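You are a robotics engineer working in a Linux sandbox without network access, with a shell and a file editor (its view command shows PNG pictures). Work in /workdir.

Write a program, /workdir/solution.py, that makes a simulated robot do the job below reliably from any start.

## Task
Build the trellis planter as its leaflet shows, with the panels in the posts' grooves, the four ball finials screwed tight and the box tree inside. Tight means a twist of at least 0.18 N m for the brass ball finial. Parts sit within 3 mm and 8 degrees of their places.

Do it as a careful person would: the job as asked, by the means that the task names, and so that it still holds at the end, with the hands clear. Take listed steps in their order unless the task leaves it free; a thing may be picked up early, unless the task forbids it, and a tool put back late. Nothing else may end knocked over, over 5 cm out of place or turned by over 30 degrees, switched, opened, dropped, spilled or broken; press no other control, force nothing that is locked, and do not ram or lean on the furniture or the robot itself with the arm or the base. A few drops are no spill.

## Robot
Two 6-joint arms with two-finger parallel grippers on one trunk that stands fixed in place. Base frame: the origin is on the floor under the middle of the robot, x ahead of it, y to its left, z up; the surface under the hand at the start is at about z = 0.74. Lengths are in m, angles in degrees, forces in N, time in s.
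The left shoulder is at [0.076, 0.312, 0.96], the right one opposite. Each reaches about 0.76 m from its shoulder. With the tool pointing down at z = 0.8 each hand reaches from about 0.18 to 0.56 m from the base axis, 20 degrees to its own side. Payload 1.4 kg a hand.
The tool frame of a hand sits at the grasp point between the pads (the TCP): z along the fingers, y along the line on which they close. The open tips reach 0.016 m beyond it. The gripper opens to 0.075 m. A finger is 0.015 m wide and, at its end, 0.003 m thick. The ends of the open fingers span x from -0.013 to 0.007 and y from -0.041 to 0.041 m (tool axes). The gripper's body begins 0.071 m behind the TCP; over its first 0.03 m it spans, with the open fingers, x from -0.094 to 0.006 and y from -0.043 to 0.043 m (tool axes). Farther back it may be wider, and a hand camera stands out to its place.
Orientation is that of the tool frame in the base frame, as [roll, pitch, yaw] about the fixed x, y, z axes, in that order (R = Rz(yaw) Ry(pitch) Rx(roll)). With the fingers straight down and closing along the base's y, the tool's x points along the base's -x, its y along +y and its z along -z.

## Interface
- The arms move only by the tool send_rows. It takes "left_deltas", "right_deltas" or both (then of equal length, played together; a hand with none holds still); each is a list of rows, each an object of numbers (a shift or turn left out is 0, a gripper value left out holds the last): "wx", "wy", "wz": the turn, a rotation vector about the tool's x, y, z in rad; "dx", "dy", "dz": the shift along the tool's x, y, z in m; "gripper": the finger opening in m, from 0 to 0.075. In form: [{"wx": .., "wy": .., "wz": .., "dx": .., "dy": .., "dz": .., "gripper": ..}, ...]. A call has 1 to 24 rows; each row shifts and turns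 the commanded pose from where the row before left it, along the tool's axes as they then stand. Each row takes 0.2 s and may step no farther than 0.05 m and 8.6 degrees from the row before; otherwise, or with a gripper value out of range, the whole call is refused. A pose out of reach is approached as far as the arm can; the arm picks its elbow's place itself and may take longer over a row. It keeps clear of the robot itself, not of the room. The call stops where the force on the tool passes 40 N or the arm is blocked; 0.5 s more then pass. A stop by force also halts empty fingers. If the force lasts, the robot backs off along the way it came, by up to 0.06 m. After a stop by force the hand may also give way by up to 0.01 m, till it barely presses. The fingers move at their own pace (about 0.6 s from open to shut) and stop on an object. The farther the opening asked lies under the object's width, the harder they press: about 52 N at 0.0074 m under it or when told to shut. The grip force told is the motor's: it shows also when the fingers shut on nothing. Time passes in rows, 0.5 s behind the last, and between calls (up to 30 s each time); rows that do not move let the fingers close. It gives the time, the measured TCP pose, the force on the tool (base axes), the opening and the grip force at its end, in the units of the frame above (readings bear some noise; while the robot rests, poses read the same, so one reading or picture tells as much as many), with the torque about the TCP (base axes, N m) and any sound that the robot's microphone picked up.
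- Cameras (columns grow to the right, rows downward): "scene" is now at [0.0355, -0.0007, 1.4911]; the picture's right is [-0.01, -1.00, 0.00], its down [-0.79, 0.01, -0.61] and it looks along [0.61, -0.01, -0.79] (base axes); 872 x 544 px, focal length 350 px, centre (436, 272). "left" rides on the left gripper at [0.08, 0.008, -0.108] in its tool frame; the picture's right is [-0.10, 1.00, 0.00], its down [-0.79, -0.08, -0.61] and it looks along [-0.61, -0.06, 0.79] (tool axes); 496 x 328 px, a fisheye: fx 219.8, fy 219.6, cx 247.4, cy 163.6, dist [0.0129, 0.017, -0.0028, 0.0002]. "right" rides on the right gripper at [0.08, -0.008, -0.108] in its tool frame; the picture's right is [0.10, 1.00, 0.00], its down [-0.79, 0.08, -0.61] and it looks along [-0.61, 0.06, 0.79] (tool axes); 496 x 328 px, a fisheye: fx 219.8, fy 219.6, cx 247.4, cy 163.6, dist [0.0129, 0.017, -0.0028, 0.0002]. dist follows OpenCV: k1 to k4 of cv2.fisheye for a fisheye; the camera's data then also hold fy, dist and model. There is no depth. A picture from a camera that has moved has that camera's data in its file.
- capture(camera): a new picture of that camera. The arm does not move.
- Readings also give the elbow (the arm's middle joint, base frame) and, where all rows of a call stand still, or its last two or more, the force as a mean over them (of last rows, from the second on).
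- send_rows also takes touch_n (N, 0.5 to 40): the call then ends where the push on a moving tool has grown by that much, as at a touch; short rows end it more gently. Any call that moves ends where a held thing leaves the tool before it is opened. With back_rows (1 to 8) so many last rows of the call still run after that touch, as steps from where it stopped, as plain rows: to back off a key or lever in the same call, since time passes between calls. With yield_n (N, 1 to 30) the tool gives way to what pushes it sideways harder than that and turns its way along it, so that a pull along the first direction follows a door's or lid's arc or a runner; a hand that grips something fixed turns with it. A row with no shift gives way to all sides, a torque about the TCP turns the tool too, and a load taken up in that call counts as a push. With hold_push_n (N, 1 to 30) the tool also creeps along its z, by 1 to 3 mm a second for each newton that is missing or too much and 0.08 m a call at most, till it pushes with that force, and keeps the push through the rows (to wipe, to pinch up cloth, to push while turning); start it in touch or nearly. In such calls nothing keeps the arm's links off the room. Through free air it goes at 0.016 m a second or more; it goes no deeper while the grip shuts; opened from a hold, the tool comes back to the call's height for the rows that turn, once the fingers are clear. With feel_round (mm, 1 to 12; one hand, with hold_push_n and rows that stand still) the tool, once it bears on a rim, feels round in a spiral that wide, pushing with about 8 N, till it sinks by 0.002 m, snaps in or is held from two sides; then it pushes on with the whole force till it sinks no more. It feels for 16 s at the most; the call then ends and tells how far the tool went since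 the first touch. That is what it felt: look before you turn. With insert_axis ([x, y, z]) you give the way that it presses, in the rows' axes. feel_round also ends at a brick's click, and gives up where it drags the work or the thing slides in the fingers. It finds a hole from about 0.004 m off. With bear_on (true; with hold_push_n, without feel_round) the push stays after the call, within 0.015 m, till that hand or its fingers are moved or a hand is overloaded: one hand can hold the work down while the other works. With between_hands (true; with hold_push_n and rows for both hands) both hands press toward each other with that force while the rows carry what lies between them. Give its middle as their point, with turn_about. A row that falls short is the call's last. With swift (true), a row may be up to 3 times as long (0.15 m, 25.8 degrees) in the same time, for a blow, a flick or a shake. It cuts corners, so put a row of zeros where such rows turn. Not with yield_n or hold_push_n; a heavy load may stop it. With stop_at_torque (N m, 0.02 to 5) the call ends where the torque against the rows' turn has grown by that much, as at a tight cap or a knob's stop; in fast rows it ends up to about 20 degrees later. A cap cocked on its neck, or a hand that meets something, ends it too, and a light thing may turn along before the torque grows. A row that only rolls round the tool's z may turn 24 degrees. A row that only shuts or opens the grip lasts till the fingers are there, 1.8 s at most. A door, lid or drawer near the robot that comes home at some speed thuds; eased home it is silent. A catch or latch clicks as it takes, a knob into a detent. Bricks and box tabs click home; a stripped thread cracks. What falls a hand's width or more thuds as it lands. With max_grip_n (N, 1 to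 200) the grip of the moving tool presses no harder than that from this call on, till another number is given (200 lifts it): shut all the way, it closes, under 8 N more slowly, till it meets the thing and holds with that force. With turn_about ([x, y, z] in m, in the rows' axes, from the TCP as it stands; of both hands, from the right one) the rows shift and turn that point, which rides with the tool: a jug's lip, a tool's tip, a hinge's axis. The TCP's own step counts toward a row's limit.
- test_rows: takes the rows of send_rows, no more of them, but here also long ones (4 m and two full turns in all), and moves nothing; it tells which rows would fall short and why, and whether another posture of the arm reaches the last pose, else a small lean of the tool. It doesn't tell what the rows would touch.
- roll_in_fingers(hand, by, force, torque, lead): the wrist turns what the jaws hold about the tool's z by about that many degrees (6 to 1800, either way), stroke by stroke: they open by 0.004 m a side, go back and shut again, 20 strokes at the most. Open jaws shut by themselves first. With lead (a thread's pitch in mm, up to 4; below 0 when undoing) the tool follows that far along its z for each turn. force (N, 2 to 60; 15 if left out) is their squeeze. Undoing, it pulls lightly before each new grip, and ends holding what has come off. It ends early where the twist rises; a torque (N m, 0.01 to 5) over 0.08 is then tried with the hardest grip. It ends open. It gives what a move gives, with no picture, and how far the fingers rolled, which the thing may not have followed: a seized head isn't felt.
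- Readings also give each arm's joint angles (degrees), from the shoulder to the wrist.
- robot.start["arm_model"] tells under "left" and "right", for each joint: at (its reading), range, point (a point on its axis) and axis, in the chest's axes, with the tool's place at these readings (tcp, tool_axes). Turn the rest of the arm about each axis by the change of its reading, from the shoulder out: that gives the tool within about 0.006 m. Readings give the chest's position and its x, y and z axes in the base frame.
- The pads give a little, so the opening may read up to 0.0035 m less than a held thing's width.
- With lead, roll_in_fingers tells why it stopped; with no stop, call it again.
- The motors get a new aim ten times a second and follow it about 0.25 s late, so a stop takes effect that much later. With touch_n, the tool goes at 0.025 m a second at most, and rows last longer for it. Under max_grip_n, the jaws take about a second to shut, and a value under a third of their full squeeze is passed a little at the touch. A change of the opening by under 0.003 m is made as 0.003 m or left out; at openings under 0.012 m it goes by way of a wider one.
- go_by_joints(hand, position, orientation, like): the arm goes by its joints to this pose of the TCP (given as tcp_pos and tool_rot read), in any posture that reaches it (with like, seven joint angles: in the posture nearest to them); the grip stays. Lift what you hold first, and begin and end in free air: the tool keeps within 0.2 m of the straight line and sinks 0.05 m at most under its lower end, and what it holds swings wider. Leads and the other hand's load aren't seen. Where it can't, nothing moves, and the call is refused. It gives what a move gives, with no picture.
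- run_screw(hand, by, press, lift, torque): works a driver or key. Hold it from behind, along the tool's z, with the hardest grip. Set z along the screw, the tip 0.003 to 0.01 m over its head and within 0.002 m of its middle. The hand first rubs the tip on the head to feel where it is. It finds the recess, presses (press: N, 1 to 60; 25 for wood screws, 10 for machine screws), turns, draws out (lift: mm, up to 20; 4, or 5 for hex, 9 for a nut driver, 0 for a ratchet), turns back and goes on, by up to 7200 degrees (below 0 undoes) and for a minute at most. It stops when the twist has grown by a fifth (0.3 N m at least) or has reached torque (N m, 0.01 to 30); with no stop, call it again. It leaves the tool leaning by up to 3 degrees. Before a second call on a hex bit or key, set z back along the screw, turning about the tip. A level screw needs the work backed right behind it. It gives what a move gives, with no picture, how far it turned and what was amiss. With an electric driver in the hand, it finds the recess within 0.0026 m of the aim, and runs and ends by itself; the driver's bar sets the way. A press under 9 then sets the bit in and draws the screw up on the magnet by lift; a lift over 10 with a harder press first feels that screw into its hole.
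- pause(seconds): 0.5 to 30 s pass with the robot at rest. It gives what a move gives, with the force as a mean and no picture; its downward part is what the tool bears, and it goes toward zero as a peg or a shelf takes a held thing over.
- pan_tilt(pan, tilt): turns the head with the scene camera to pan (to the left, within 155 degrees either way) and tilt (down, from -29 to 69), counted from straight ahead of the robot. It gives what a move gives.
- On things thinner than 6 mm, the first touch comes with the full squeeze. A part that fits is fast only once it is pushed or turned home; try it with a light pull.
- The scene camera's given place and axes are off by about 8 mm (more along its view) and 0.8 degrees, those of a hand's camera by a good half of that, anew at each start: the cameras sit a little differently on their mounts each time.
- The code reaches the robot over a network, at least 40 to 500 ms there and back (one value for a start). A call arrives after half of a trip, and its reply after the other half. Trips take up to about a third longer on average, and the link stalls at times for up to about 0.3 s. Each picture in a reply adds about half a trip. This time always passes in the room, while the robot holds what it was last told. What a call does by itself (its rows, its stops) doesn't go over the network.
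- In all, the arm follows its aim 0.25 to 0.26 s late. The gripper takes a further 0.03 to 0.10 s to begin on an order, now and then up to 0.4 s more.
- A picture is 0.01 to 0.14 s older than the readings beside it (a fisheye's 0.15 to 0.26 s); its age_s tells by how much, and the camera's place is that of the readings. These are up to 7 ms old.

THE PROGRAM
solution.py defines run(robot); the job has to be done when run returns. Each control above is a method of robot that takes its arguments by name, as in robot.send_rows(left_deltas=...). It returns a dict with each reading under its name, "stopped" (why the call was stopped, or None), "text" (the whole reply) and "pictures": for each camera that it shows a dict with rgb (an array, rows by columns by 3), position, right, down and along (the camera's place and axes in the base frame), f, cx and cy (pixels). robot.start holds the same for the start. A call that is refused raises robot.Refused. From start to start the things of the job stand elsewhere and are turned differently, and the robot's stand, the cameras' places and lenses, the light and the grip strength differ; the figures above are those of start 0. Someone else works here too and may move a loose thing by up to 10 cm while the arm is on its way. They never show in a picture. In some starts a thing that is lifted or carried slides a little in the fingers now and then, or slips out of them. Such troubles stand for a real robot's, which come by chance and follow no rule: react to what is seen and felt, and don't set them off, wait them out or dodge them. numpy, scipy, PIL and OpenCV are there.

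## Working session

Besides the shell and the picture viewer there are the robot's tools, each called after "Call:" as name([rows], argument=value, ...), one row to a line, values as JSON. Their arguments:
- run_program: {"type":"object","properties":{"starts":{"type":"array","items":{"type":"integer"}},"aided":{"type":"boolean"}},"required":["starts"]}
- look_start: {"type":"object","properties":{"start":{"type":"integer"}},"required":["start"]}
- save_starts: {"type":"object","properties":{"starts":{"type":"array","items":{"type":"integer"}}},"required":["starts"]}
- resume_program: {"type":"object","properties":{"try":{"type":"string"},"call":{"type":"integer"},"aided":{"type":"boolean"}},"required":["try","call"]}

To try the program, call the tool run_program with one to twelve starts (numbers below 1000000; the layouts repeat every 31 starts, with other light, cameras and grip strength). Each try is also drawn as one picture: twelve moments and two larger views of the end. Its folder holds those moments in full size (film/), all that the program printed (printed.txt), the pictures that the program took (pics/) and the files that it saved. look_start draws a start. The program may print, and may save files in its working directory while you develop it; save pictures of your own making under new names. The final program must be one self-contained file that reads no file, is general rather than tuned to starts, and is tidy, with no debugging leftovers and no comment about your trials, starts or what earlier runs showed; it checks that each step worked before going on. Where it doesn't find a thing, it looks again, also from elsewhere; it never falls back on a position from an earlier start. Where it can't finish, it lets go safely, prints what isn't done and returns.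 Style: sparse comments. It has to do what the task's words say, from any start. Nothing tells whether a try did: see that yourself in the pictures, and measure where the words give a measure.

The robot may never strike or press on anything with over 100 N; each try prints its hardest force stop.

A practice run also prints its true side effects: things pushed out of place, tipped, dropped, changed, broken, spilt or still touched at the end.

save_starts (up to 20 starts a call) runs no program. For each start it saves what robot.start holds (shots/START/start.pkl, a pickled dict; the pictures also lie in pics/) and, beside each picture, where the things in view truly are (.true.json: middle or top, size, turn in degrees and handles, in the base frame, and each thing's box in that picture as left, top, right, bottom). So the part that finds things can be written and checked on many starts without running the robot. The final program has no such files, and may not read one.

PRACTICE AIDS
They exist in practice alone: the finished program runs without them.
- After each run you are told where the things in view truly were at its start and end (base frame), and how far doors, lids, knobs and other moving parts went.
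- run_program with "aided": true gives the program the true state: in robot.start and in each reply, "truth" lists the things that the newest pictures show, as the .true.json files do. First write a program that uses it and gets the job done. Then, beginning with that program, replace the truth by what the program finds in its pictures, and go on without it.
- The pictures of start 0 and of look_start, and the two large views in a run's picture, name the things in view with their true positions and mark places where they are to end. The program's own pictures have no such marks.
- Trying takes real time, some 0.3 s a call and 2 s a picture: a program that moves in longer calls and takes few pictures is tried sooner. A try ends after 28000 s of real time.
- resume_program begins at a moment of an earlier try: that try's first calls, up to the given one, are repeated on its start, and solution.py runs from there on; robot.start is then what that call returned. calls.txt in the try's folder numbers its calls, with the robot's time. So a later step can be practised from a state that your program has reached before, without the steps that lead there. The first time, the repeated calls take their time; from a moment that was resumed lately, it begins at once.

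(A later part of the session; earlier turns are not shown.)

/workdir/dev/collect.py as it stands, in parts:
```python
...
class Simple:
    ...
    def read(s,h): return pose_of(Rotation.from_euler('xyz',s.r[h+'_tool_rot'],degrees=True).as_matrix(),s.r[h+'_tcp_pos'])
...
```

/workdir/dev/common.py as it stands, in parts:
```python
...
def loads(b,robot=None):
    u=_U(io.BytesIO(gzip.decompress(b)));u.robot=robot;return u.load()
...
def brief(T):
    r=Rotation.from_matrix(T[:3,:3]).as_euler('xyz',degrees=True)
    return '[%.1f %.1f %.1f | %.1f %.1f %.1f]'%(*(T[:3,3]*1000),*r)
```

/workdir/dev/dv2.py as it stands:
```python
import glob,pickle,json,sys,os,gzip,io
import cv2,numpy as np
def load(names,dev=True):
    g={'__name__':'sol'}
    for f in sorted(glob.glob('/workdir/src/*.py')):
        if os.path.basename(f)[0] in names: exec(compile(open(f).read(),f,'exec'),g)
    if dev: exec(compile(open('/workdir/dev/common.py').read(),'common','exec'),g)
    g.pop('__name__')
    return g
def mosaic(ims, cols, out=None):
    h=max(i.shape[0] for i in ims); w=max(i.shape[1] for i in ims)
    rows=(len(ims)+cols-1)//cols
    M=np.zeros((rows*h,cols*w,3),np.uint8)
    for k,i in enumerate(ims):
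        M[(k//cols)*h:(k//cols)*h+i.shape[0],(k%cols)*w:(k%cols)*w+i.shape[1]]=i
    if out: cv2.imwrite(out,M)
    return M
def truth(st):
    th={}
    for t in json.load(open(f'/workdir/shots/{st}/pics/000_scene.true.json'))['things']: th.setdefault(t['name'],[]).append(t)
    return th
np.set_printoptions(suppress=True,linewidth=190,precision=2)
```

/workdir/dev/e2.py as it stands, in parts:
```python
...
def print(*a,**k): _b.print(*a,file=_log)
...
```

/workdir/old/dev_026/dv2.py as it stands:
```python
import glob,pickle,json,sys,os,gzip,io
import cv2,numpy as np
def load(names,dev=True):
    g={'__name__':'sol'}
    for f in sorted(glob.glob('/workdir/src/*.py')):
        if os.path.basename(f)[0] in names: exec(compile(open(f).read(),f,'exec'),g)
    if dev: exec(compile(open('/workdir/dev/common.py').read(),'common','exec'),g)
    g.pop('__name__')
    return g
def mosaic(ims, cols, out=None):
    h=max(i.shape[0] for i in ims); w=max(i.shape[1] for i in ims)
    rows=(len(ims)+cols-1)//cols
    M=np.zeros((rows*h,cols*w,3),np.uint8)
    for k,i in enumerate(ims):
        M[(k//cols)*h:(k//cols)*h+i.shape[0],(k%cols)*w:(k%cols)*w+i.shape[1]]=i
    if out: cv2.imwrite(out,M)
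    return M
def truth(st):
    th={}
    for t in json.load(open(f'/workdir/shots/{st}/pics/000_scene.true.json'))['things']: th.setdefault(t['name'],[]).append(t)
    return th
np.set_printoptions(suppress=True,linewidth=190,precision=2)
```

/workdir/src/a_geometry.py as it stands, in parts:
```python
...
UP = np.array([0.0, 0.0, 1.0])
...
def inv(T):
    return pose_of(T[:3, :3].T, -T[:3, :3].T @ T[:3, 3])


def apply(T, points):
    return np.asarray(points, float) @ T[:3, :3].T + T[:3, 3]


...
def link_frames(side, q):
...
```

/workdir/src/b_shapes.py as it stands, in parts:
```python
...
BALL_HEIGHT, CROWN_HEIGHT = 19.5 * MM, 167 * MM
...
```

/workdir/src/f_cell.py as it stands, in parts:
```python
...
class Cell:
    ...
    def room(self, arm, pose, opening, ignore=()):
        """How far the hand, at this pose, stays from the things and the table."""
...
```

```bash
cd /workdir; awk '/^== fetch_panel/{p=1} /^== fetch_rim/{p=0} p' runs/029_start63/log.txt | cut -c1-170 | head -150
```

```text
== fetch_panel/4 call 242 t 467 real 818
cost 2 of 21
way left panel [415.8 369.3 750.3 | -0.1 0.1 -116.2] tool [413.2 363.9 831.5 | 179.9 10.1 -116.2]
   look 129 call 246 panel+rack 0.76 moved [-3.1  0.3 -1.9] [ 0.   0.4 -0.4] (0.6s)
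   look 130 call 248 panel+rack 0.87 moved [0.3 1.  0.2] [ 0.2 -0.1  0.2] (0.6s)
   look 131 call 250 panel+rack 0.85 moved [-0.8 -0.2 -0.2] [ 0.   0.1 -0.2] (0.6s)
settled left [ 0.2 -0.2  0.4] q [-12.  26. 106.  42.  98.  51.]
   look 132 call 254 panel 0.80 moved [-6.1  0.5  0.5] [0.2 3.2 0.4] (0.2s)
   look 133 call 254 panel 0.76 moved [0. 0. 0.] [0. 0. 0.] (0.2s)
gap 0.005
== slide_in/4 call 254 t 491 real 838
   look 134 call 258 base+post 0.84 moved [-1.1 -0.4 -0.3] [-0.   0.2 -0.2] (0.7s)
   look 135 call 258 panel 0.45 moved [0.3 0.  0. ] [ 0.1 -0.2  0. ] (0.1s)
   look 136 call 258 panel 0.55 moved [ 6.9 -0.  -0.9] [ 0.  -3.8 -0.1] (0.2s)
   look 137 call 258 panel 0.73 moved [ 9.4 -0.4  6.7] [-0.  -2.8 -0.9] (0.2s)
seen [0. 0.] [ -8.3   1.4 112.6] tilt 2.7 
   look 138 call 260 base+post 0.85 moved [-0.2  0.4 -0.4] [ 0.   0.1 -0.2] (0.7s)
seen [0. 0.] [ 0.1 -1.1 98.4] tilt 0.4 
   look 139 call 262 base+post 0.83 moved [-0.8  0.5 -1.2] [0.1 0.2 0.1] (0.7s)
seen [0. 0.] [ 0.4 -0.3 93.6] tilt 1.0 
missed [0. 0.] [ 0.4 -0.3 93.6] tilt 1.0 
   look 140 call 264 base+post 0.86 moved [-0.  -0.3  0.5] [-0.1 -0.1 -0. ] (0.7s)
   look 141 call 264 panel 0.74 moved [-0.5 -0.  -0.5] [-0.   0.1  0. ] (0.2s)
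   look 142 call 264 panel 0.74 moved [0. 0. 0.] [0. 0. 0.] (0.2s)
   look 143 call 264 panel 0.74 moved [0. 0. 0.] [0. 0. 0.] (0.3s)
seen [-1.   0.5] [  0.6   0.  106.1] tilt 0.9 
   look 144 call 266 base+post 0.83 moved [ 0.7 -0.7  1.1] [-0.1 -0.2 -0. ] (0.6s)
seen [-1.   0.5] [-1.8  1.4 95. ] tilt 0.3 
   look 145 call 268 base+post 0.83 moved [0.2 0.4 0.1] [ 0.  -0.1 -0. ] (0.7s)
seen [-1.   0.5] [-2.3  0.9 75.9] tilt 0.3 
down [-1.   0.5] [-3.3  1.9  6.5] tilt 0.6 
   look 146 call 277 base+panel+post 0.85 moved [-0.7 -0.1 -1.3] [0.  0.1 0.2] (0.8s)
seated panel [0.0 -0.5 0.3 | 0.2 -0.0 0.2] 
== fetch_panel/5 call 277 t 538 real 904
cost 2 of 21
way left panel [467.7 344.1 750.2 | -0.0 0.2 -116.3] tool [465.1 338.7 831.5 | 180.0 10.2 -116.3]
   look 147 call 281 panel+rack 0.79 moved [-0.6 -0.1  0. ] [ 0.1  0.  -0.2] (0.5s)
   look 148 call 283 panel+rack 0.84 moved [0.9 0.9 0.4] [ 0.2 -0.1  0.2] (0.5s)
   look 149 call 285 panel+rack 0.86 moved [-0.4  0.2  0.1] [ 0.   0.  -0.2] (0.4s)
settled left [-0.5 -0.2 -0.5] q [-7. 36. 91. 48. 98. 56.]
   look 150 call 289 panel 0.78 moved [0.7 0.2 0.1] [ 0.  -0.1  0.1] (0.2s)
   look 151 call 289 panel 0.78 moved [0. 0. 0.] [0. 0. 0.] (0.2s)
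gap 0.005
== slide_in/5 call 289 t 560 real 928
   look 152 call 294 base+panel+post 0.89 moved [ 1.6 -1.   1.5] [-0.2 -0.3 -0.1] (0.7s)
   look 153 call 294 panel 0.68 moved [-0.1 -0.1 -0.1] [-0. -0.  0.] (0.2s)
   look 154 call 294 panel 0.68 moved [0. 0. 0.] [0. 0. 0.] (0.2s)
   look 155 call 294 panel 0.73 moved [0. 0. 0.] [0. 0. 0.] (0.3s)
seen [0. 0.] [ -0.9   0.4 104.1] tilt 0.3 
   look 156 call 296 base+panel+post 0.86 moved [-0.   0.1  0. ] [0.  0.  0.1] (0.8s)
seen [0. 0.] [-0.7  0.6 95.6] tilt 0.2 
   look 157 call 298 base+panel+post 0.86 moved [ 0.1 -0.2  0.3] [-0.   0.  -0.1] (0.7s)
seen [0. 0.] [-0.6  0.6 76.2] tilt 0.3 
down [0. 0.] [-0.1  0.1  1.9] tilt 0.2 
   look 158 call 305 base+panel+post 0.88 moved [-0.7  0.3 -1.2] [0.  0.1 0. ] (0.8s)
seated panel [-0.0 0.0 1.6 | -0.0 -0.0 -0.6] 
== fetch_panel/6 call 305 t 595 real 966
cost 4 of 14
way left panel [519.8 318.2 750.2 | 0.1 0.3 -116.4] tool [515.8 310.4 830.2 | -179.9 20.3 -116.3]
   look 159 call 310 panel+rack 0.78 moved [-1.  -0.1 -0.1] [-0.   0.1 -0.2] (0.4s)
   look 160 call 312 panel+rack 0.80 moved [1.2 0.5 0.3] [ 0.  -0.2  0.2] (0.4s)
   look 161 call 314 panel+rack 0.83 moved [0.3 0.1 0. ] [ 0. -0.  0.] (0.4s)
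settled left [-0.4 -0.5 -0.7] q [  1.  42.  80.  48. 108.  63.]
   look 162 call 318 panel 0.76 moved [ 0.8  0.1 -0.1] [-0.  -0.4  0.2] (0.2s)
   look 163 call 318 panel 0.77 moved [0. 0. 0.] [0. 0. 0.] (0.2s)
gap 0.005
== slide_in/6 call 318 t 620 real 989
   look 164 call 323 base+panel+post 0.88 moved [ 1.1 -0.   0.1] [-0.1 -0.1  0. ] (0.8s)
   look 165 call 323 panel 0.59 moved [-0.1  0.   0.1] [ 0.   0.1 -0. ] (0.2s)
   look 166 call 323 panel 0.60 moved [0. 0. 0.] [0. 0. 0.] (0.2s)
   look 167 call 323 panel 0.72 moved [0. 0. 0.] [0. 0. 0.] (0.3s)
seen [0. 0.] [ -1.1   0.  104.9] tilt 0.2 
   look 168 call 325 base+panel+post 0.88 moved [-0.3 -0.5  0. ] [-0. -0. -0.] (0.8s)
seen [0. 0.] [ 0.3  0.9 96.7] tilt 0.2 
   look 169 call 327 base+panel+post 0.87 moved [0.8 0.1 0.5] [-0.1 -0.1 -0.1] (0.8s)
seen [0. 0.] [-0.2 -0.4 76. ] tilt 0.3 
down [0. 0.] [-0.7  0.2  2.1] tilt 0.2 
   look 170 call 334 base+panel+post 0.87 moved [-1.  -0.3 -1. ] [0.  0.  0.1] (0.9s)
seated panel [-0.0 0.2 0.8 | -0.1 0.0 -1.1] 
== fetch_panel/7 call 334 t 655 real 1029
cost 6 of 14
way left panel [571.5 292.6 750.1 | 0.1 0.3 -116.2] tool [567.6 284.9 830.1 | -179.9 20.3 -116.1]
   look 171 call 339 panel+rack 0.76 moved [-1.1  0.5  0.2] [ 0.1  0.1 -0.1] (0.3s)
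   look 172 call 341 panel+rack 0.73 moved [-0.8 -0.3 -0. ] [ 0.   0.1 -0.2] (0.2s)
   look 173 call 343 panel+rack 0.74 moved [ 1.   0.6 -0. ] [ 0.  -0.   0.2] (0.3s)
settled left [1.1 2.  0.6] q [  3.  57.  53.  61. 109.  66.]
   look 174 call 349 panel 0.79 moved [-5.1  0.   0.5] [-0.1  2.6  0.3] (0.2s)
   look 175 call 349 panel 0.78 moved [0. 0. 0.] [0. 0. 0.] (0.2s)
gap 0.005
== slide_in/7 call 349 t 685 real 1049
   look 176 call 353 base+panel+post 0.83 moved [ 0.5 -0.7  0.1] [-0.2  0.1  0.1] (0.8s)
   look 177 call 353 panel 0.56 moved [ 0.4  0.2 -0.1] [ 0.2 -0.2 -0. ] (0.2s)
   look 178 call 353 panel 0.61 moved [ 5.5 -0.  -1.1] [-0.  -3.  -0.1] (0.2s)
   look 179 call 353 panel 0.68 moved [0. 0. 0.] [0. 0. 0.] (0.3s)
seen [0. 0.] [ -7.6   2.3 105.8] tilt 3.0 
   look 180 call 355 base+panel+post 0.84 moved [-0.1 -0.8  0.1] [-0.   0.1 -0.2] (0.9s)
seen [0. 0.] [ -7.3   2.3 107.2] tilt 1.2 
   look 181 call 357 base+panel+post 0.83 moved [-3.8 -2.6 -1.1] [-0.1  0.3 -0.2] (0.8s)
seen [0. 0.] [14.  -1.5 94.8] tilt 2.9 
missed [0. 0.] [14.  -1.5 94.8] tilt 2.9 
   look 182 call 359 base+panel+post 0.84 moved [1.3 1.4 0.3] [ 0. -0. -0.] (0.9s)
   look 183 call 359 panel 0.30 moved [0. 0. 0.] [0. 0. 0.] (0.1s)
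   look 184 call 359 panel 0.62 moved [23.6 -0.2  3.9] [ -0.1 -17.2  -0. ] (0.2s)
   look 185 call 359 panel 0.61 moved [0. 0. 0.] [0. 0. 0.] (0.3s)
seen [0. 0.] [ -9.6   2.3 109.2] tilt 14.3 
   look 186 call 361 base+panel+post 0.81 moved [1.3 0.7 0.8] [-0.  -0.1  0.4] (0.9s)
seen [0. 0.] [-2.  -1.4 94.4] tilt 0.6 
   look 187 call 363 base+panel+post 0.81 moved [ 0.3 -1.   0.9] [-0.2 -0.1  0.1] (0.8s)
seen [0. 0.] [ 0.2  0.3 75.4] tilt 0.2 
TROUBLE slide_in/7 a pose is out of reach call 364
Traceback (most recent call last):
  File "solution.py", line 1757, in slide_in
    if fit.height < entry - 4 * MM and tilt_of(fit.part.pose) < 4 and fit.lower(release):
                                                                      ~~~~~~~~~^^^^^^^^^
  File "solution.py", line 2079, in g
    r=f(self,*a,**k)
  File "solution.py", line 1633, in lower
    self.arm.line(self.goal(max(before - 25 * MM, height)), free=False, speed=0.01)
    ~~~~~~~~~~~~~^^^^^^^^^^^^^^^^^^^^^^^^^^^^^^^^^^^^^^^^^^^^^^^^^^^^^^^^^^^^^^^^^^
  File "solution.py", line 933, in line
    raise Trouble('a pose is out of reach')
<run_path>.Trouble: a pose is out of reach
gaps [0.005, 0.0403] q [array([ 60.,  21., 102.,  31., 118.,  46.]), array([-38.,   4., 101.,  76.,  90., -13.])] truth []
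== regroup/7 call 364 t 720 real 1101
   look 188 call 372 base+panel+post 0.89 moved [-1.4  0.2 -1. ] [-0.  -0.2  2.8] (0.8s)
   look 189 call 372 rim 0.90 moved [ 1.1 -1.1  0.1] [-0. -0. -3.] (0.2s)
   look 190 call 372 tree 0.92 moved [-1.8 -1.  -0.1] [0. 0. 0.] (0.2s)
== slide_in/7 call 372 t 735 real 1120
   look 191 call 375 base+panel+post 0.81 moved [ 0.2 -1.   1. ] [-0.2  0.1  0.4] (0.7s)
   look 192 call 375 panel 0.57 moved [ 0.2 -0.  -0.3] [-0.  -0.1 -0. ] (0.1s)
   look 193 call 375 panel 0.58 moved [0. 0. 0.] [0. 0. 0.] (0.2s)
   look 194 call 375 panel 0.68 moved [0. 0. 0.] [0. 0. 0.] (0.2s)
   look 195 call 375 panel 0.57 moved [0. 0. 0.] [0. 0. 0.] (0.5s)
seen [0. 0.] [ -1.2   0.9 102.4] tilt 0.3 
   look 196 call 377 base+panel+post 0.81 moved [-1.1 -1.1  0.1] [-0.   0.  -0.3] (0.7s)
seen [0. 0.] [ 0.8  0.6 95.6] tilt 0.1 
   look 197 call 379 base+panel+post 0.80 moved [0.6 0.5 0.4] [-0.1 -0.   0.1] (0.8s)
seen [0. 0.] [-0.9 -0.6 76.3] tilt 0.3 
TROUBLE slide_in/7 a pose is out of reach call 380
Traceback (most recent call last):
  File "solution.py", line 1757, in slide_in
    if fit.height < entry - 4 * MM and tilt_of(fit.part.pose) < 4 and fit.lower(release):
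                                                                      ~~~~~~~~~^^^^^^^^^
  File "solution.py", line 2079, in g
    r=f(self,*a,**k)
  File "solution.py", line 1633, in lower
    self.arm.line(self.goal(max(before - 25 * MM, height)), free=False, speed=0.01)
    ~~~~~~~~~~~~~^^^^^^^^^^^^^^^^^^^^^^^^^^^^^^^^^^^^^^^^^^^^^^^^^^^^^^^^^^^^^^^^^^
  File "solution.py", line 933, in line
    raise Trouble('a pose is out of reach')
```

```bash
cd /workdir; grep -H "^TROUBLE" runs/02[0-79]*/log.txt | sed 's/runs\///;s/\/log.txt:TROUBLE//' | awk '{k=$1" "$2" "$3" "$4" "$5" "$6" "$7; if(k!=p)print; p=k}' | cut -c1-120 | head -90; ls runs | sed 's/_.*//' | uniq -c | tail -14 | tr '\n' ' '
```

```text
025_start41 screw 3 the finial does not come tight call 631
026_start44 screw 2 the arm was stopped on its way call 526
026_start45 finial 4 the arm was stopped on its way call 436
026_start47 base the base is not where it was call 39
026_start48 rim the fingers do not get round the rim call 342
026_start48 finial 1 a pose is out of reach call 377
026_start49 screw 1 the base is not where it was call 517
026_start50 finial 1 the finial is not where it was call 386
026_start51 base the base is not where it was call 22
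026_start53 finial 4 the finial is not where it was call 443
026_start54 panel 3 the arm was stopped on its way call 313
026_start55 finial 4 the arm was stopped on its way call 521
029_start56 fetch_rim/8 the fingers do not get round the rim call 389
029_start57 tighten/13 the finial does not come tight call 500
029_start59 slide_base/0 the fingers do not get round the base call 52
029_start61 fetch_finial/10 the finial slipped out of the fingers call 403
029_start61 thread_on/11 the finial slipped out of the fingers call 459
029_start61 tighten/15 the finial does not come tight call 675
029_start63 slide_in/7 a pose is out of reach call 364
029_start65 slide_in/5 the panel does not go in call 355
029_start65 slide_in/5 a pose is out of reach call 558
029_start66 thread_on/11 the finial slipped out of the fingers call 495
029_start66 stand_up/11 the fingers do not get round the finial call 612
029_start67 fetch_finial/11 the finial is not where it was call 465
      1 003       1 004       1 005       1 006       1 007       3 008       2 009       5 023      10 024       1 025      12 026       2 027      12 028      12 029 
```

```bash
cd /workdir; grep -H "!!" runs/02[0-79]*/log.txt | grep -v "roll_in_fingers\|go_by_joints" | sed 's/runs\///;s/\/log.txt://' | cut -c1-200 | head -60
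```

```text
026_start44   !! 525 send_rows None ['right hand out of reach, approached as far as the arm can: row 24 (row 24: joint 4 at its end (1 is at the shoulder); short by 0.003 m and 3.0 degrees)']
026_start44   !! 569 send_rows None ['right hand out of reach, approached as far as the arm can: row 2 (row 2: joint 4 at its end (1 is at the shoulder); short by 0.011 m and 1.0 degrees)']
026_start44   !! 613 send_rows None ['right hand out of reach, approached as far as the arm can: row 24 (row 24: joint 4 at its end (1 is at the shoulder); short by 0.021 m and 2.0 degrees)']
026_start45   !! 435 send_rows stopped in row 23 (right hand): the arm was blocked; the commanded pose is now the measured one ['stops so far: 1', 'stopped in row 23 (right hand): the arm was blocked;
026_start45   !! 440 send_rows None ['stops so far: 1']
026_start45   !! 441 send_rows None ['stops so far: 1']
026_start45   !! 442 pan_tilt None ['stops so far: 1']
026_start45   !! 444 send_rows stopped in row 17 (right hand): the arm was blocked; the commanded pose is now the measured one ['stops so far: 2', 'stopped in row 17 (right hand): the arm was blocked;
026_start45   !! 449 send_rows stopped in row 8 (right hand): the arm was blocked; the commanded pose is now the measured one ['stops so far: 3', 'stopped in row 8 (right hand): the arm was blocked; t
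026_start54   !! 312 send_rows stopped in row 16 (left hand): the held thing left the tool; the commanded pose is now the measured one ['stopped in row 16 (left hand): the held thing left the tool; th
026_start55   !! 520 send_rows stopped in row 7 (right hand): the held thing left the tool; the commanded pose is now the measured one ['stopped in row 7 (right hand): the held thing left the tool; th
029_start56   !! 389 send_rows None ['the right forearm leant on something, up to 5 N']
029_start56   !! 390 send_rows None ['the right forearm leant on something, up to 4 N']
029_start56   !! 391 send_rows None ['the right forearm leant on something, up to 4 N']
029_start56   !! 403 send_rows None ['the right forearm leant on something, up to 5 N']
029_start56   !! 404 send_rows None ['the right forearm leant on something, up to 5 N']
029_start56   !! 431 send_rows None ['the right forearm leant on something, up to 5 N']
029_start56   !! 432 send_rows None ['the right forearm leant on something, up to 4 N']
029_start56   !! 433 send_rows None ['the right forearm leant on something, up to 4 N']
029_start61   !! 402 send_rows stopped in row 7 (right hand): the held thing left the tool; the commanded pose is now the measured one ['stopped in row 7 (right hand): the held thing left the tool; th
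029_start61   !! 458 send_rows stopped in row 6 (right hand): the held thing left the tool; the commanded pose is now the measured one ['stopped in row 6 (right hand): the held thing left the tool; th
029_start61   !! 502 send_rows None ['heard: thud']
029_start66   !! 494 send_rows stopped in row 5 (right hand): the held thing left the tool; the commanded pose is now the measured one ['stopped in row 5 (right hand): the held thing left the tool; th
```

```bash
cd /workdir; awk '/^== fetch_rim/{p=1} /^== fetch_finial/{p=0} p' runs/029_start56/log.txt | grep -v "^   look\|^  File\|^    \|^Trace" | cut -c1-190 | head -60; ls runs/029_start56/state* | tr '\n' ' ' | sed 's/runs\/029_start56\///g'; cat runs/029_start56/calls.txt | sed -n 384,392p | cut -c1-200
```

```text
== fetch_rim/8 call 378 t 716 real 1087
cost 2 of 33
way right rim [459.9 -178.4 757.0 | -0.0 -0.0 14.3] tool [474.1 -234.1 774.0 | -180.0 0.0 -165.7]
   !! 389 send_rows None ['the right forearm leant on something, up to 5 N']
settled right [18.6  2.3  9.7] q [ 9. 51. 75. 49. 90. -5.]
TROUBLE fetch_rim/8 the fingers do not get round the rim call 389
<run_path>.Trouble: the fingers do not get round the rim
gaps [0.021, 0.0448] q [array([-38.,   4., 101.,  76.,  90., -13.]), array([ 9., 51., 75., 49., 90., -5.])] truth []
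== regroup/8 call 389 t 740 real 1104
   !! 390 send_rows None ['the right forearm leant on something, up to 4 N']
   !! 391 send_rows None ['the right forearm leant on something, up to 4 N']
== fetch_rim/8 call 396 t 752 real 1114
cost 2 of 33
way right rim [457.3 -180.1 757.0 | -0.0 -0.0 14.0] tool [471.1 -235.9 774.0 | -180.0 0.0 -166.0]
   !! 403 send_rows None ['the right forearm leant on something, up to 5 N']
settled right [19.5  1.9 10. ] q [ 9. 51. 75. 49. 90. -5.]
TROUBLE fetch_rim/8 the fingers do not get round the rim call 403
<run_path>.Trouble: the fingers do not get round the rim
gaps [0.033, 0.0448] q [array([-38.,   4., 101.,  76.,  90., -13.]), array([ 9., 51., 75., 49., 90., -5.])] truth []
== regroup/8 call 403 t 766 real 1126
   !! 404 send_rows None ['the right forearm leant on something, up to 5 N']
== seek/8 call 410 t 778 real 1135
cost 1 of 37
peer 202 right [ 0.458 -0.184  0.757] [486.0 -175.6 800.9 | 180.0 19.8 -163.8]
cost 1 of 37
peer 204 right [ 0.458 -0.181  0.757] [412.5 -262.5 902.5 | 179.4 35.2 -118.7]
cost 1 of 37
peer 205 right [ 0.458 -0.178  0.757] [453.0 -176.8 851.5 | -179.7 20.0 151.9]
FOUND rim None [458.3 -179.8 757.0 | 0.0 0.0 14.0] tilt 0 
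== fetch_rim/8 call 423 t 817 real 1178
cost 2 of 30
way right rim [458.3 -179.8 757.0 | 0.0 0.0 14.0] tool [472.2 -235.6 774.0 | -180.0 0.0 -166.0]
   !! 431 send_rows None ['the right forearm leant on something, up to 5 N']
settled right [17.7  1.9 10.4] q [ 9. 51. 75. 49. 90. -5.]
TROUBLE fetch_rim/8 the fingers do not get round the rim call 431
<run_path>.Trouble: the fingers do not get round the rim
gaps [0.045, 0.0448] q [array([-38.,   4., 101.,  76.,  90., -13.]), array([ 9., 51., 75., 49., 90., -5.])] truth []
== regroup/8 call 431 t 834 real 1192
   !! 432 send_rows None ['the right forearm leant on something, up to 4 N']
   !! 433 send_rows None ['the right forearm leant on something, up to 4 N']
== seek/8 call 438 t 846 real 1201
cost 1 of 40
peer 213 right [ 0.452 -0.184  0.757] [446.4 -186.2 852.2 | -180.0 19.5 -163.5]
cost 1 of 37
peer 215 right [ 0.458 -0.179  0.757] [477.1 -145.0 800.2 | -179.9 0.1 -118.0]
cost 1 of 37
peer 216 right [ 0.458 -0.179  0.757] [454.0 -176.7 851.2 | 179.9 20.0 151.8]
FOUND rim None [458.3 -179.4 757.0 | 0.0 0.0 14.2] tilt 0 
== fetch_rim/8 call 451 t 884 real 1243
cost 1 of 30
way right rim [458.3 -179.4 757.0 | 0.0 0.0 14.2] tool [436.5 -125.6 771.9 | -180.0 30.0 -165.8]
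settled right [-0.2  0.9  0.6] q [ 26.  32. 118.   1.  97.  11.]
gap 0.026
== slide_in/8 call 462 t 904 real 1261
seen [0. 0.] [-2.3 -1.7 36.9] tilt 0.9 
seen [0. 0.] [ 0.1 -1.9 31. ] tilt 0.3 
seen [0. 0.] [ 0.7 -0.5 12.6] tilt 0.2 
down [0. 0.] [ 0.5 -0.   1.7] tilt 0.1 
seated rim [-0.1 0.1 -0.6 | 0.0 -0.1 -0.2] 
state_0000.bin state_0014.bin state_0129.bin state_0143.bin state_0160.bin state_0172.bin state_0188.bin state_0200.bin state_0224.bin state_0238.bin state_0255.bin state_0267.bin state_0294.bin state_0306.bin state_0322.bin state_0334.bin state_0350.bin state_0362.bin state_0378.bin state_0389.bin state_0396.bin state_0403.bin state_0410.bin state_0423.bin state_0431.bin state_0438.bin state_0451.bin state_0462.bin state_0475.bin state_0485.bin state_0502.bin state_0513.bin state_0525.bin state_0536.bin state_0554.bin state_0567.bin state_0583.bin state_0617.bin state_0645.bin state_0682.bin state_0709.bin state_0721.bin state_0744.bin 384 731.7 s capture
385 735.0 s send_rows
386 735.0 s capture
387 737.5 s send_rows
388 737.6 s capture
389 740.0 s send_rows
390 740.8 s send_rows
391 741.8 s send_rows
392 744.0 s send_rows
```

```bash
cd /workdir/dev; cat > t17.py <<'E'
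from dv2 import *
globals().update(load('abcdefgh'))
job,n=loads(open('/workdir/runs/029_start56/state_0389.bin','rb').read())
arm=job.arms['right']
crown=apply(job.tree.pose,CROWN_HEIGHT*UP)
print('tree',job.tree.at,'crown in tool',apply(inv(arm.pose),crown)*1000)
for i,f in enumerate(link_frames('right',arm.joints)): print(i,f[:3,3]*1000,'crown in link',apply(inv(f),crown)*1000)
print('room',job.room(arm,arm.pose,.045,[job.rim,job.rest]))
for t in job.things:
    if t.parent is None: print(t.kind,brief(t.pose))
E
python t17.py; ls /workdir/runs/029_start56/film
```

```text
tree [ 0.61 -0.21  0.74] crown in tool [-136.66   -9.83 -111.4 ]
0 [  60. -300.  960.] crown in link [561.68  -1.24 -52.99]
1 [  79.74 -296.78  960.  ] crown in link [380.37  -1.24 389.3 ]
2 [ 282.95 -263.66 1125.24] crown in link [399.79  -1.24  23.43]
3 [ 512.77 -226.2  1028.25] crown in link [  93.18   -1.24 -128.9 ]
4 [ 518.46 -225.27  954.47] crown in link [ 93.18  -1.21 -54.9 ]
5 [ 518.46 -225.27  954.47] crown in link [ 92.66  -9.83 -54.9 ]
6 [ 488.82 -234.31  785.26] crown in link [-136.66   -9.83 -111.4 ]
room 0.017151021215207035
base [327.5 17.9 740.1 | -0.3 0.2 -6.0]
rack [432.3 237.6 739.8 | 0.2 0.0 -7.7]
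rest [444.4 -190.3 740.0 | 0.0 0.0 13.5]
rim [456.6 -180.9 757.1 | -0.0 -0.0 14.5]
tree [614.6 -210.8 740.0 | 0.0 0.0 -1.0]
finial [497.1 -425.7 740.0 | 0.0 0.0 0.0]
finial [454.6 -360.0 740.0 | 0.0 0.0 0.0]
finial [358.1 -306.9 740.0 | 0.0 0.0 0.0]
finial [333.3 -211.0 740.0 | 0.0 0.0 0.0]
00_0s.png
01_46s.png
02_121s.png
03_196s.png
04_386s.png
05_598s.png
06_778s.png
07_849s.png
08_1228s.png
09_1558s.png
10_2142s.png
11_2374s.png
```

```bash
cd /workdir; grep -B8 -A1 "^TROUBLE" runs/029_start59/log.txt | cut -c1-170; grep -B12 -A1 "^TROUBLE" runs/029_start67/log.txt | cut -c1-170; grep -h "^settled" runs/029*/log.txt | sed 's/.*\(left\|right\) \[//;s/\].*//' | awk '{d=sqrt($1*$1+$2*$2+$3*$3); if(d>3)printf "%s|",$0; n++} END{print n}'
```

```text
   look 19 call 35 base 0.78 moved [0. 0. 0.] [0. 0. 0.] (0.9s)
   look 20 call 39 base 0.79 moved [ 0.1  0.4 -2.4] [0.2 0.3 0.2] (0.4s)
cost -72 of 36
pull right [-56.0 -56.0 75.0 | -180.0 20.0 -90.0] 7 -1.0 [461.9 36.9 739.9 | -0.0 0.0 15.4]
   look 21 call 45 base 0.74 moved [4.5 4.9 0.2] [ 0.7 -0.1 -0.6] (0.5s)
   look 22 call 47 base 0.72 moved [0.5 1.2 1. ] [ 0.1 -0.2  0.3] (0.3s)
   look 23 call 49 base 0.71 moved [ 0.2 -0.1  0.3] [ 0.1 -0.1 -0.2] (0.3s)
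settled right [-2.6 -4.1 -2.9] q [ 35.  44.  82.  48.  71. -69.]
TROUBLE slide_base/0 the fingers do not get round the base call 52
Traceback (most recent call last):
seen [0. 0.] [-0.5 -1.3  1.7] tilt 0.2 
   look 250 call 460 base+finial+panel+post+rim 0.78 moved [-0.7 -0.8 -0.9] [-0.1  0.1 -0. ] (1.2s)
seated finial [-0.0 -0.2 -0.7 | 0.0 -0.0 0.0] 
== fetch_finial/11 call 460 t 865 real 1343
cost 6 of 84
way right finial [474.2 -354.6 740.0 | 0.0 0.0 0.0] tool [469.8 -354.0 764.5 | 180.0 15.0 172.5]
   look 251 call 463 finial 0.83 moved [-7.1 -1.4 -0.5] [-0.   0.2 -0. ] (0.2s)
   look 252 call 465 finial 0.22 moved [0. 0. 0.] [0. 0. 0.] (0.2s)
   look 253 call 465 finial 0.34 moved [0. 0. 0.] [0. 0. 0.] (0.2s)
TROUBLE fetch_finial/11 the finial is not where it was call 465
Traceback (most recent call last):
18.6  2.3  9.7|19.5  1.9 10. |17.7  1.9 10.4|-2.6 -4.1 -2.9|-3.5  0.2 -1.8| 0.9 -2.8  1.1|-1.7 -2.8 -2.7|-3.3  0.3 -1.3| 2.1 -0.5  3.6|2.2 2.9 3. | 0.2 -5.6  1.8|436
```

```bash
cd /workdir; grep -h "roll_in_fingers" runs/029_start57/log.txt runs/029_start58/log.txt | cut -c1-330 | head -44; sed -n '/^== thread_on\/11 call 4[6-9]/,/^== tighten/p' runs/029_start61/log.txt | cut -c1-150 | head -40
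```

```text
   !! 418 roll_in_fingers the arm has no room for the strokes ['fingers rolled: 127.0', 'strokes: 5', 'stopped: the arm has no room for the strokes']
   !! 426 roll_in_fingers None ['fingers rolled: 281.0', 'strokes: 7']
   !! 433 roll_in_fingers the grip shut on nothing ['fingers rolled: 114.0', 'strokes: 4', 'stopped: the grip shut on nothing']
   !! 440 roll_in_fingers the grip shut on nothing ['fingers rolled: 116.0', 'strokes: 4', 'stopped: the grip shut on nothing']
   !! 447 roll_in_fingers the arm has no room for the strokes ['fingers rolled: 216.0', 'strokes: 7', 'stopped: the arm has no room for the strokes']
   !! 454 roll_in_fingers the arm has no room for the strokes ['fingers rolled: 120.0', 'strokes: 5', 'stopped: the arm has no room for the strokes']
   !! 462 roll_in_fingers None ['fingers rolled: 252.0', 'strokes: 6']
   !! 470 roll_in_fingers the grip shut on nothing ['fingers rolled: 107.0', 'strokes: 3', 'stopped: the grip shut on nothing']
   !! 478 roll_in_fingers the grip shut on nothing ['fingers rolled: 162.0', 'strokes: 3', 'stopped: the grip shut on nothing']
   !! 484 roll_in_fingers the grip shut on nothing ['fingers rolled: 108.0', 'strokes: 3', 'stopped: the grip shut on nothing']
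   !! 491 roll_in_fingers the grip shut on nothing ['fingers rolled: 106.0', 'strokes: 3', 'stopped: the grip shut on nothing']
   !! 498 roll_in_fingers None ['fingers rolled: 206.0', 'strokes: 5']
   !! 512 roll_in_fingers None ['fingers rolled: 279.0', 'strokes: 9']
   !! 519 roll_in_fingers the twist at the wrist rose to the torque asked for ['fingers rolled: 3.0', 'strokes: 2', 'stopped: the twist at the wrist rose to the torque asked for']
   !! 525 roll_in_fingers the twist at the wrist rose to the torque asked for ['fingers rolled: 22.0', 'strokes: 2', 'stopped: the twist at the wrist rose to the torque asked for']
   !! 535 roll_in_fingers None ['fingers rolled: 1000.0', 'strokes: 7']
   !! 541 roll_in_fingers None ['fingers rolled: 820.0', 'strokes: 6']
   !! 548 roll_in_fingers the twist at the wrist rose to the torque asked for ['fingers rolled: 412.0', 'strokes: 5', 'stopped: the twist at the wrist rose to the torque asked for']
   !! 555 roll_in_fingers the twist at the wrist rose to the torque asked for ['fingers rolled: 3.0', 'strokes: 2', 'stopped: the twist at the wrist rose to the torque asked for']
   !! 567 roll_in_fingers None ['fingers rolled: 1000.0', 'strokes: 7']
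   !! 574 roll_in_fingers None ['fingers rolled: 640.0', 'strokes: 5']
   !! 581 roll_in_fingers the grip shut on nothing ['fingers rolled: 460.0', 'strokes: 4', 'stopped: the grip shut on nothing']
   !! 588 roll_in_fingers the twist at the wrist rose to the torque asked for ['fingers rolled: 113.0', 'strokes: 4', 'stopped: the twist at the wrist rose to the torque asked for']
   !! 594 roll_in_fingers the twist at the wrist rose to the torque asked for ['fingers rolled: 91.0', 'strokes: 6', 'stopped: the twist at the wrist rose to the torque asked for']
   !! 603 roll_in_fingers None ['fingers rolled: 1000.0', 'strokes: 7']
   !! 609 roll_in_fingers None ['fingers rolled: 1000.0', 'strokes: 7']
   !! 615 roll_in_fingers the twist at the wrist rose to the torque asked for ['fingers rolled: 212.0', 'strokes: 5', 'stopped: the twist at the wrist rose to the torque asked for']
   !! 621 roll_in_fingers the twist at the wrist rose to the torque asked for ['fingers rolled: 3.0', 'strokes: 2', 'stopped: the twist at the wrist rose to the torque asked for']
   !! 434 roll_in_fingers None ['fingers rolled: 354.0', 'strokes: 7']
   !! 441 roll_in_fingers None ['fingers rolled: 334.0', 'strokes: 4']
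   !! 448 roll_in_fingers the grip shut on nothing ['fingers rolled: 640.0', 'strokes: 6', 'stopped: the grip shut on nothing']
   !! 454 roll_in_fingers the grip shut on nothing ['fingers rolled: 640.0', 'strokes: 7', 'stopped: the grip shut on nothing']
   !! 460 roll_in_fingers the grip shut on nothing ['fingers rolled: 100.0', 'strokes: 3', 'stopped: the grip shut on nothing']
   !! 467 roll_in_fingers the twist at the wrist rose to the torque asked for ['fingers rolled: 201.0', 'strokes: 4', 'stopped: the twist at the wrist rose to the torque asked for']
   !! 474 roll_in_fingers the twist at the wrist rose to the torque asked for ['fingers rolled: 3.0', 'strokes: 2', 'stopped: the twist at the wrist rose to the torque asked for']
   !! 483 roll_in_fingers None ['fingers rolled: 1000.0', 'strokes: 7']
   !! 490 roll_in_fingers None ['fingers rolled: 1000.0', 'strokes: 7']
   !! 496 roll_in_fingers the twist at the wrist rose to the torque asked for ['fingers rolled: 211.0', 'strokes: 5', 'stopped: the twist at the wrist rose to the torque asked for']
   !! 503 roll_in_fingers the twist at the wrist rose to the torque asked for ['fingers rolled: 32.0', 'strokes: 2', 'stopped: the twist at the wrist rose to the torque asked for']
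   !! 513 roll_in_fingers None ['fingers rolled: 811.0', 'strokes: 7']
   !! 519 roll_in_fingers None ['fingers rolled: 581.0', 'strokes: 7']
   !! 525 roll_in_fingers the grip shut on nothing ['fingers rolled: 460.0', 'strokes: 4', 'stopped: the grip shut on nothing']
   !! 532 roll_in_fingers the twist at the wrist rose to the torque asked for ['fingers rolled: 235.0', 'strokes: 4', 'stopped: the twist at the wrist rose to the torque asked for']
   !! 538 roll_in_fingers the twist at the wrist rose to the torque asked for ['fingers rolled: 4.0', 'strokes: 2', 'stopped: the twist at the wrist rose to the torque asked for']
== thread_on/11 call 491 t 1112 real 1432
   look 240 call 495 base+finial+panel+post+rim 0.84 moved [1.8 2.5 3.4] [ 0.3 -0.2  0.1] (1.1s)
   look 241 call 495 finial 0.60 moved [ 0.   0.1 -0.1] [-0.1 -0.  -0. ] (0.2s)
   look 242 call 495 finial 0.58 moved [0. 0. 0.] [0. 0. 0.] (0.2s)
   look 243 call 495 finial 0.57 moved [0. 0. 0.] [0. 0. 0.] (0.2s)
   look 244 call 495 finial 0.61 moved [0. 0. 0.] [0. 0. 0.] (0.3s)
seen [0. 0.] [-1.1 -1.2 22.1] tilt 0.7 
   look 245 call 497 base+finial+panel+post+rim 0.83 moved [-0.4  0.3 -0.2] [-0.   0.1 -0.2] (1.0s)
   look 246 call 497 finial 0.60 moved [ 0.   0.1 -0.1] [-0.  0. -0.] (0.1s)
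   look 247 call 497 finial 0.56 moved [0. 0. 0.] [0. 0. 0.] (0.2s)
   look 248 call 497 finial 0.57 moved [0. 0. 0.] [0. 0. 0.] (0.2s)
   look 249 call 497 finial 0.61 moved [0. 0. 0.] [0. 0. 0.] (0.3s)
seen [0. 0.] [-0.5  0.9 17.5] tilt 0.2 
   look 250 call 499 base+finial+panel+post+rim 0.81 moved [-1.6  1.1  0. ] [0.1 0.  0.3] (1.1s)
   look 251 call 499 finial 0.65 moved [-0.   0.2 -0. ] [-0.2  0.   0. ] (0.1s)
   look 252 call 499 finial 0.65 moved [0. 0. 0.] [0. 0. 0.] (0.2s)
   look 253 call 499 finial 0.67 moved [0. 0. 0.] [0. 0. 0.] (0.2s)
   look 254 call 499 finial 0.70 moved [0. 0. 0.] [0. 0. 0.] (0.3s)
seen [0. 0.] [3.  0.7 0.8] tilt 0.4 
   !! 502 send_rows None ['heard: thud']
   look 255 call 503 base+finial+panel+post+rim 0.76 moved [0.7 0.9 0.5] [ 0.1 -0.1 -0. ] (1.1s)
seated finial [-0.2 0.1 2.0 | -0.0 -0.0 -0.0] 
== fetch_finial/12 call 503 t 1143 real 1482
cost 6 of 63
way right finial [577.8 -294.8 740.0 | 0.0 0.0 0.0] tool [573.3 -294.8 764.5 | -180.0 15.0 -179.4]
   look 256 call 506 finial 0.69 moved [-3.1 -1.1 -0.3] [-0.   0.1 -0. ] (0.2s)
   look 257 call 508 finial 0.83 moved [3.3 1.9 0.9] [-0.  -0.2  0. ] (0.2s)
   look 258 call 510 finial 0.88 moved [-0.9 -1.4 -0.7] [-0.   0.1 -0. ] (0.2s)
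settled right [-3.5  0.2 -1.8] q [ 1. 62. 60. 44. 90. -0.]
   look 259 call 516 finial 0.80 moved [ 1.6 -0.   1. ] [ 0.  -0.2 -0. ] (0.2s)
   look 260 call 516 finial 0.79 moved [0. 0. 0.] [0. 0. 0.] (0.2s)
gap 0.0248
== thread_on/12 call 516 t 1172 real 1500
   look 261 call 520 base+finial+panel+post+rim 0.81 moved [ 0.3 -0.4  0.3] [ 0.3  0.  -0.3] (1.4s)
   look 262 call 520 finial 0.84 moved [ 0.6  0.1 -0.3] [ 0.  -0.1  0. ] (0.2s)
   look 263 call 520 finial 0.85 moved [0. 0. 0.] [0. 0. 0.] (0.2s)
seen [0. 0.] [ 0.9  2.4 26. ] tilt 0.2 
   look 264 call 522 base+finial+panel+post+rim 0.82 moved [-0.3  0.1 -0.4] [-0.1 -0.   0.1] (1.4s)
   look 265 call 522 finial 0.78 moved [ 0.4  0.  -0.4] [ 0. -0.  0.] (0.1s)
   look 266 call 522 finial 0.79 moved [0. 0. 0.] [0. 0. 0.] (0.1s)
```

```bash
cd /workdir; sed -n '/^TROUBLE thread_on\/11/,/^== thread_on\/11 call 491/p' runs/029_start61/log.txt | grep -v "guess\|^  File\|^    [a-z~^]" | cut -c1-150 | head -40; cd dev; python show.py 029_start61 238 241 251 255 -s 2.2 -b 130,40,370,240
```

```text
TROUBLE thread_on/11 the finial slipped out of the fingers call 459
Traceback (most recent call last):
<run_path>.Trouble: the finial slipped out of the fingers
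gaps [0.0329, 0.0] q [array([-37.,   4., 100.,  76.,  90., -13.]), array([12., 46., 63., 57., 96., 24.])] truth []
== regroup/11 call 459 t 1025 real 1357
   look 226 call 465 base+finial+panel+post+rim 0.85 moved [-2.5 -2.4  0.1] [-0.1 -0.  -2.8] (0.8s)
   look 227 call 465 tree 0.91 moved [-2.1 -6.5 -0.1] [0. 0. 0.] (0.2s)
== seek/11 call 465 t 1036 real 1366
cost 0 of 27
peer 228 right [ 0.548 -0.172  0.74 ] [549.1 -164.0 806.9 | -179.9 35.0 -165.1]
cost 0 of 27
   look 229 call 474 base+finial+panel+post+rim 0.81 moved [-0.3 -0.4 -1.2] [-0.2  0.  -0.3] (1.1s)
peer 230 right [ 0.524 -0.175  0.757] [518.9 -168.7 824.5 | 179.8 35.1 -120.0]
cost 0 of 27
peer 231 right [ 0.548 -0.168  0.74 ] [554.7 -162.4 806.6 | 179.9 35.0 150.0]
   look 232 call 478 finial 0.89 moved [ 1.8  0.6 -0.2] [ 0.  -0.1  0. ] (0.1s)
FOUND finial None [551.1 -166.0 740.0 | 0.0 0.0 0.1] tilt 0 
== fetch_finial/11 call 478 t 1082 real 1409
cost 19 of 27
way right finial [551.1 -166.0 740.0 | 0.0 0.0 0.1] tool [551.5 -170.5 764.5 | 180.0 15.0 -84.7]
   look 233 call 482 finial 0.68 moved [-0.5 -4.5 -1.1] [-0.2  0.2 -0.2] (0.2s)
   look 234 call 484 finial 0.58 moved [-0.5  1.6 -2. ] [-0.   0.2  0.1] (0.2s)
   look 235 call 486 finial 0.66 moved [ 0.7  0.8 -1.4] [-0.   0.1 -0. ] (0.2s)
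settled right [-0.6 -0.2 -0.6] q [ 15.  66.  51.  60.  75. -80.]
   look 236 call 491 finial 0.61 moved [ 0.2 -0.6 -2.1] [ 0.1 -0.  -0. ] (0.2s)
   look 237 call 491 finial 0.63 moved [0. 0. 0.] [0. 0. 0.] (0.2s)
   look 238 call 491 finial 0.64 moved [0. 0. 0.] [0. 0. 0.] (0.2s)
   look 239 call 491 finial 0.72 moved [0. 0. 0.] [0. 0. 0.] (0.3s)
gap 0.0255
== thread_on/11 call 491 t 1112 real 1432Traceback (most recent call last):
  File "/workdir/dev/show.py", line 14, in <module>
    job,v,bodies,screens,d=get(a.run,k,'after')
                           ~~~^^^^^^^^^^^^^^^^^
  File "/workdir/dev/show.py", line 6, in get
    d=pickle.load(open(glob.glob(f'/workdir/runs/{run}*')[0]+'/look%03d.pkl'%k,'rb'))
                  ~~~~^^^^^^^^^^^^^^^^^^^^^^^^^^^^^^^^^^^^^^^^^^^^^^^^^^^^^^^^^^^^^^
FileNotFoundError: [Errno 2] No such file or directory: '/workdir/runs/029_start61/look238.pkl'
```

View /workdir/v/a.png

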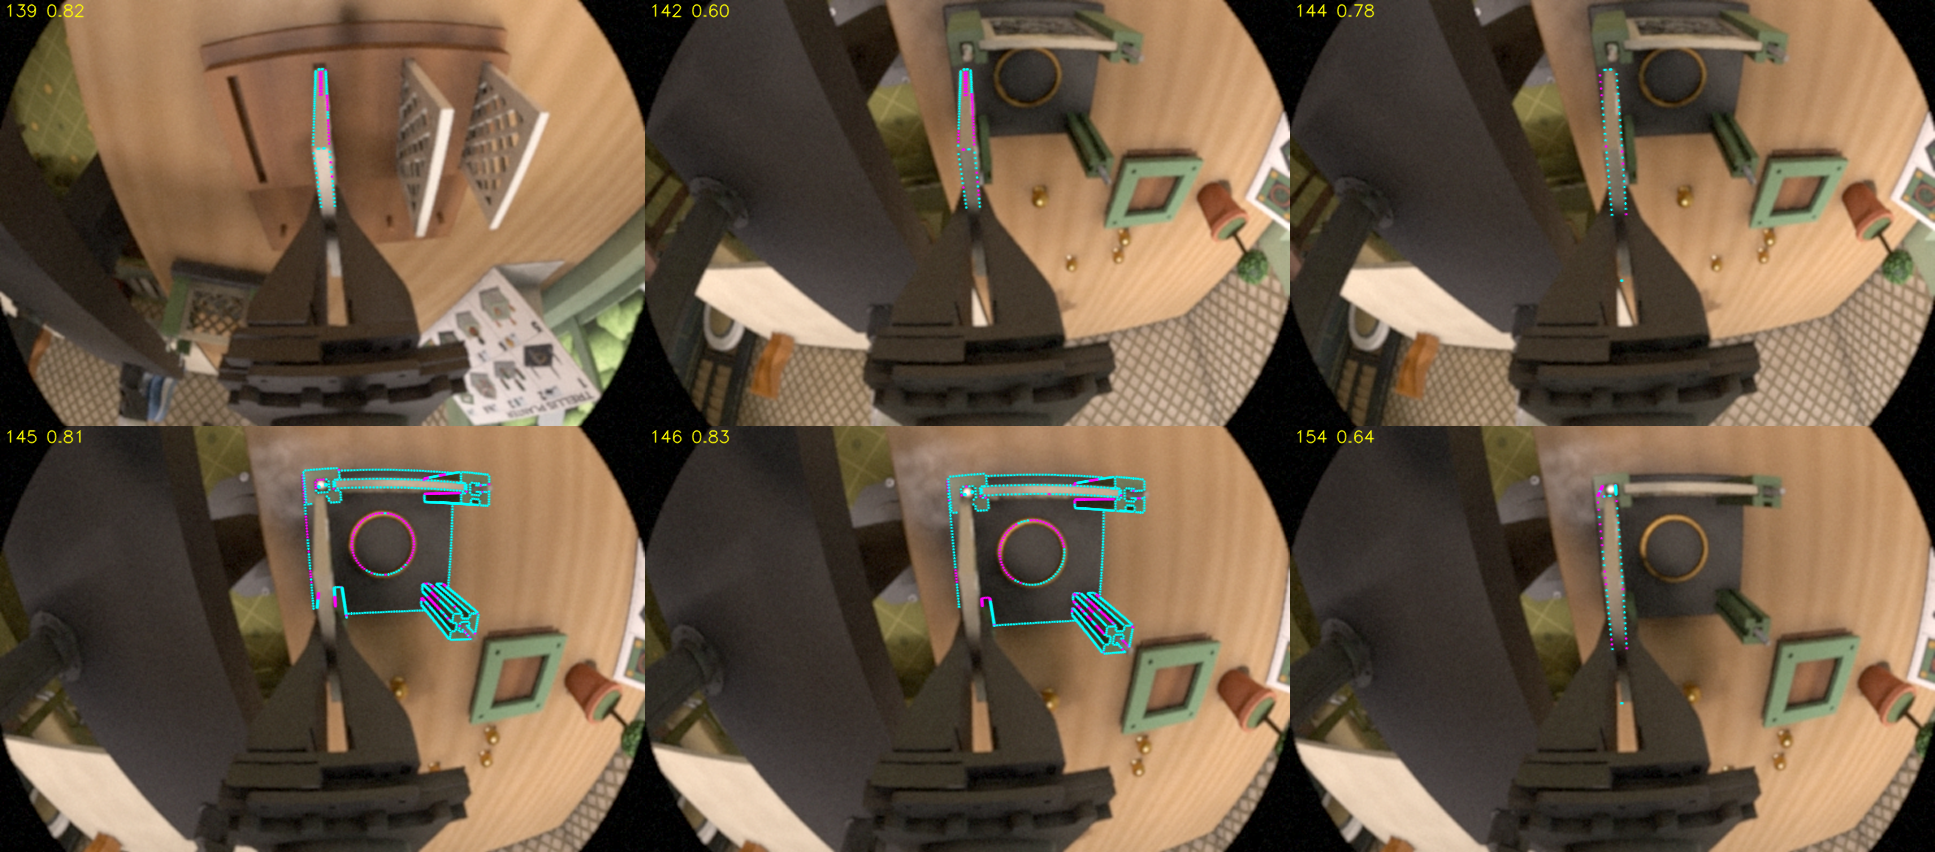

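```bash
cd /workdir/dev; python show.py 029_start61 232 235 236 241 251 255 -s 2.6 -b 140,60,360,240 -c 3 -n
```

```text
(no output)
```

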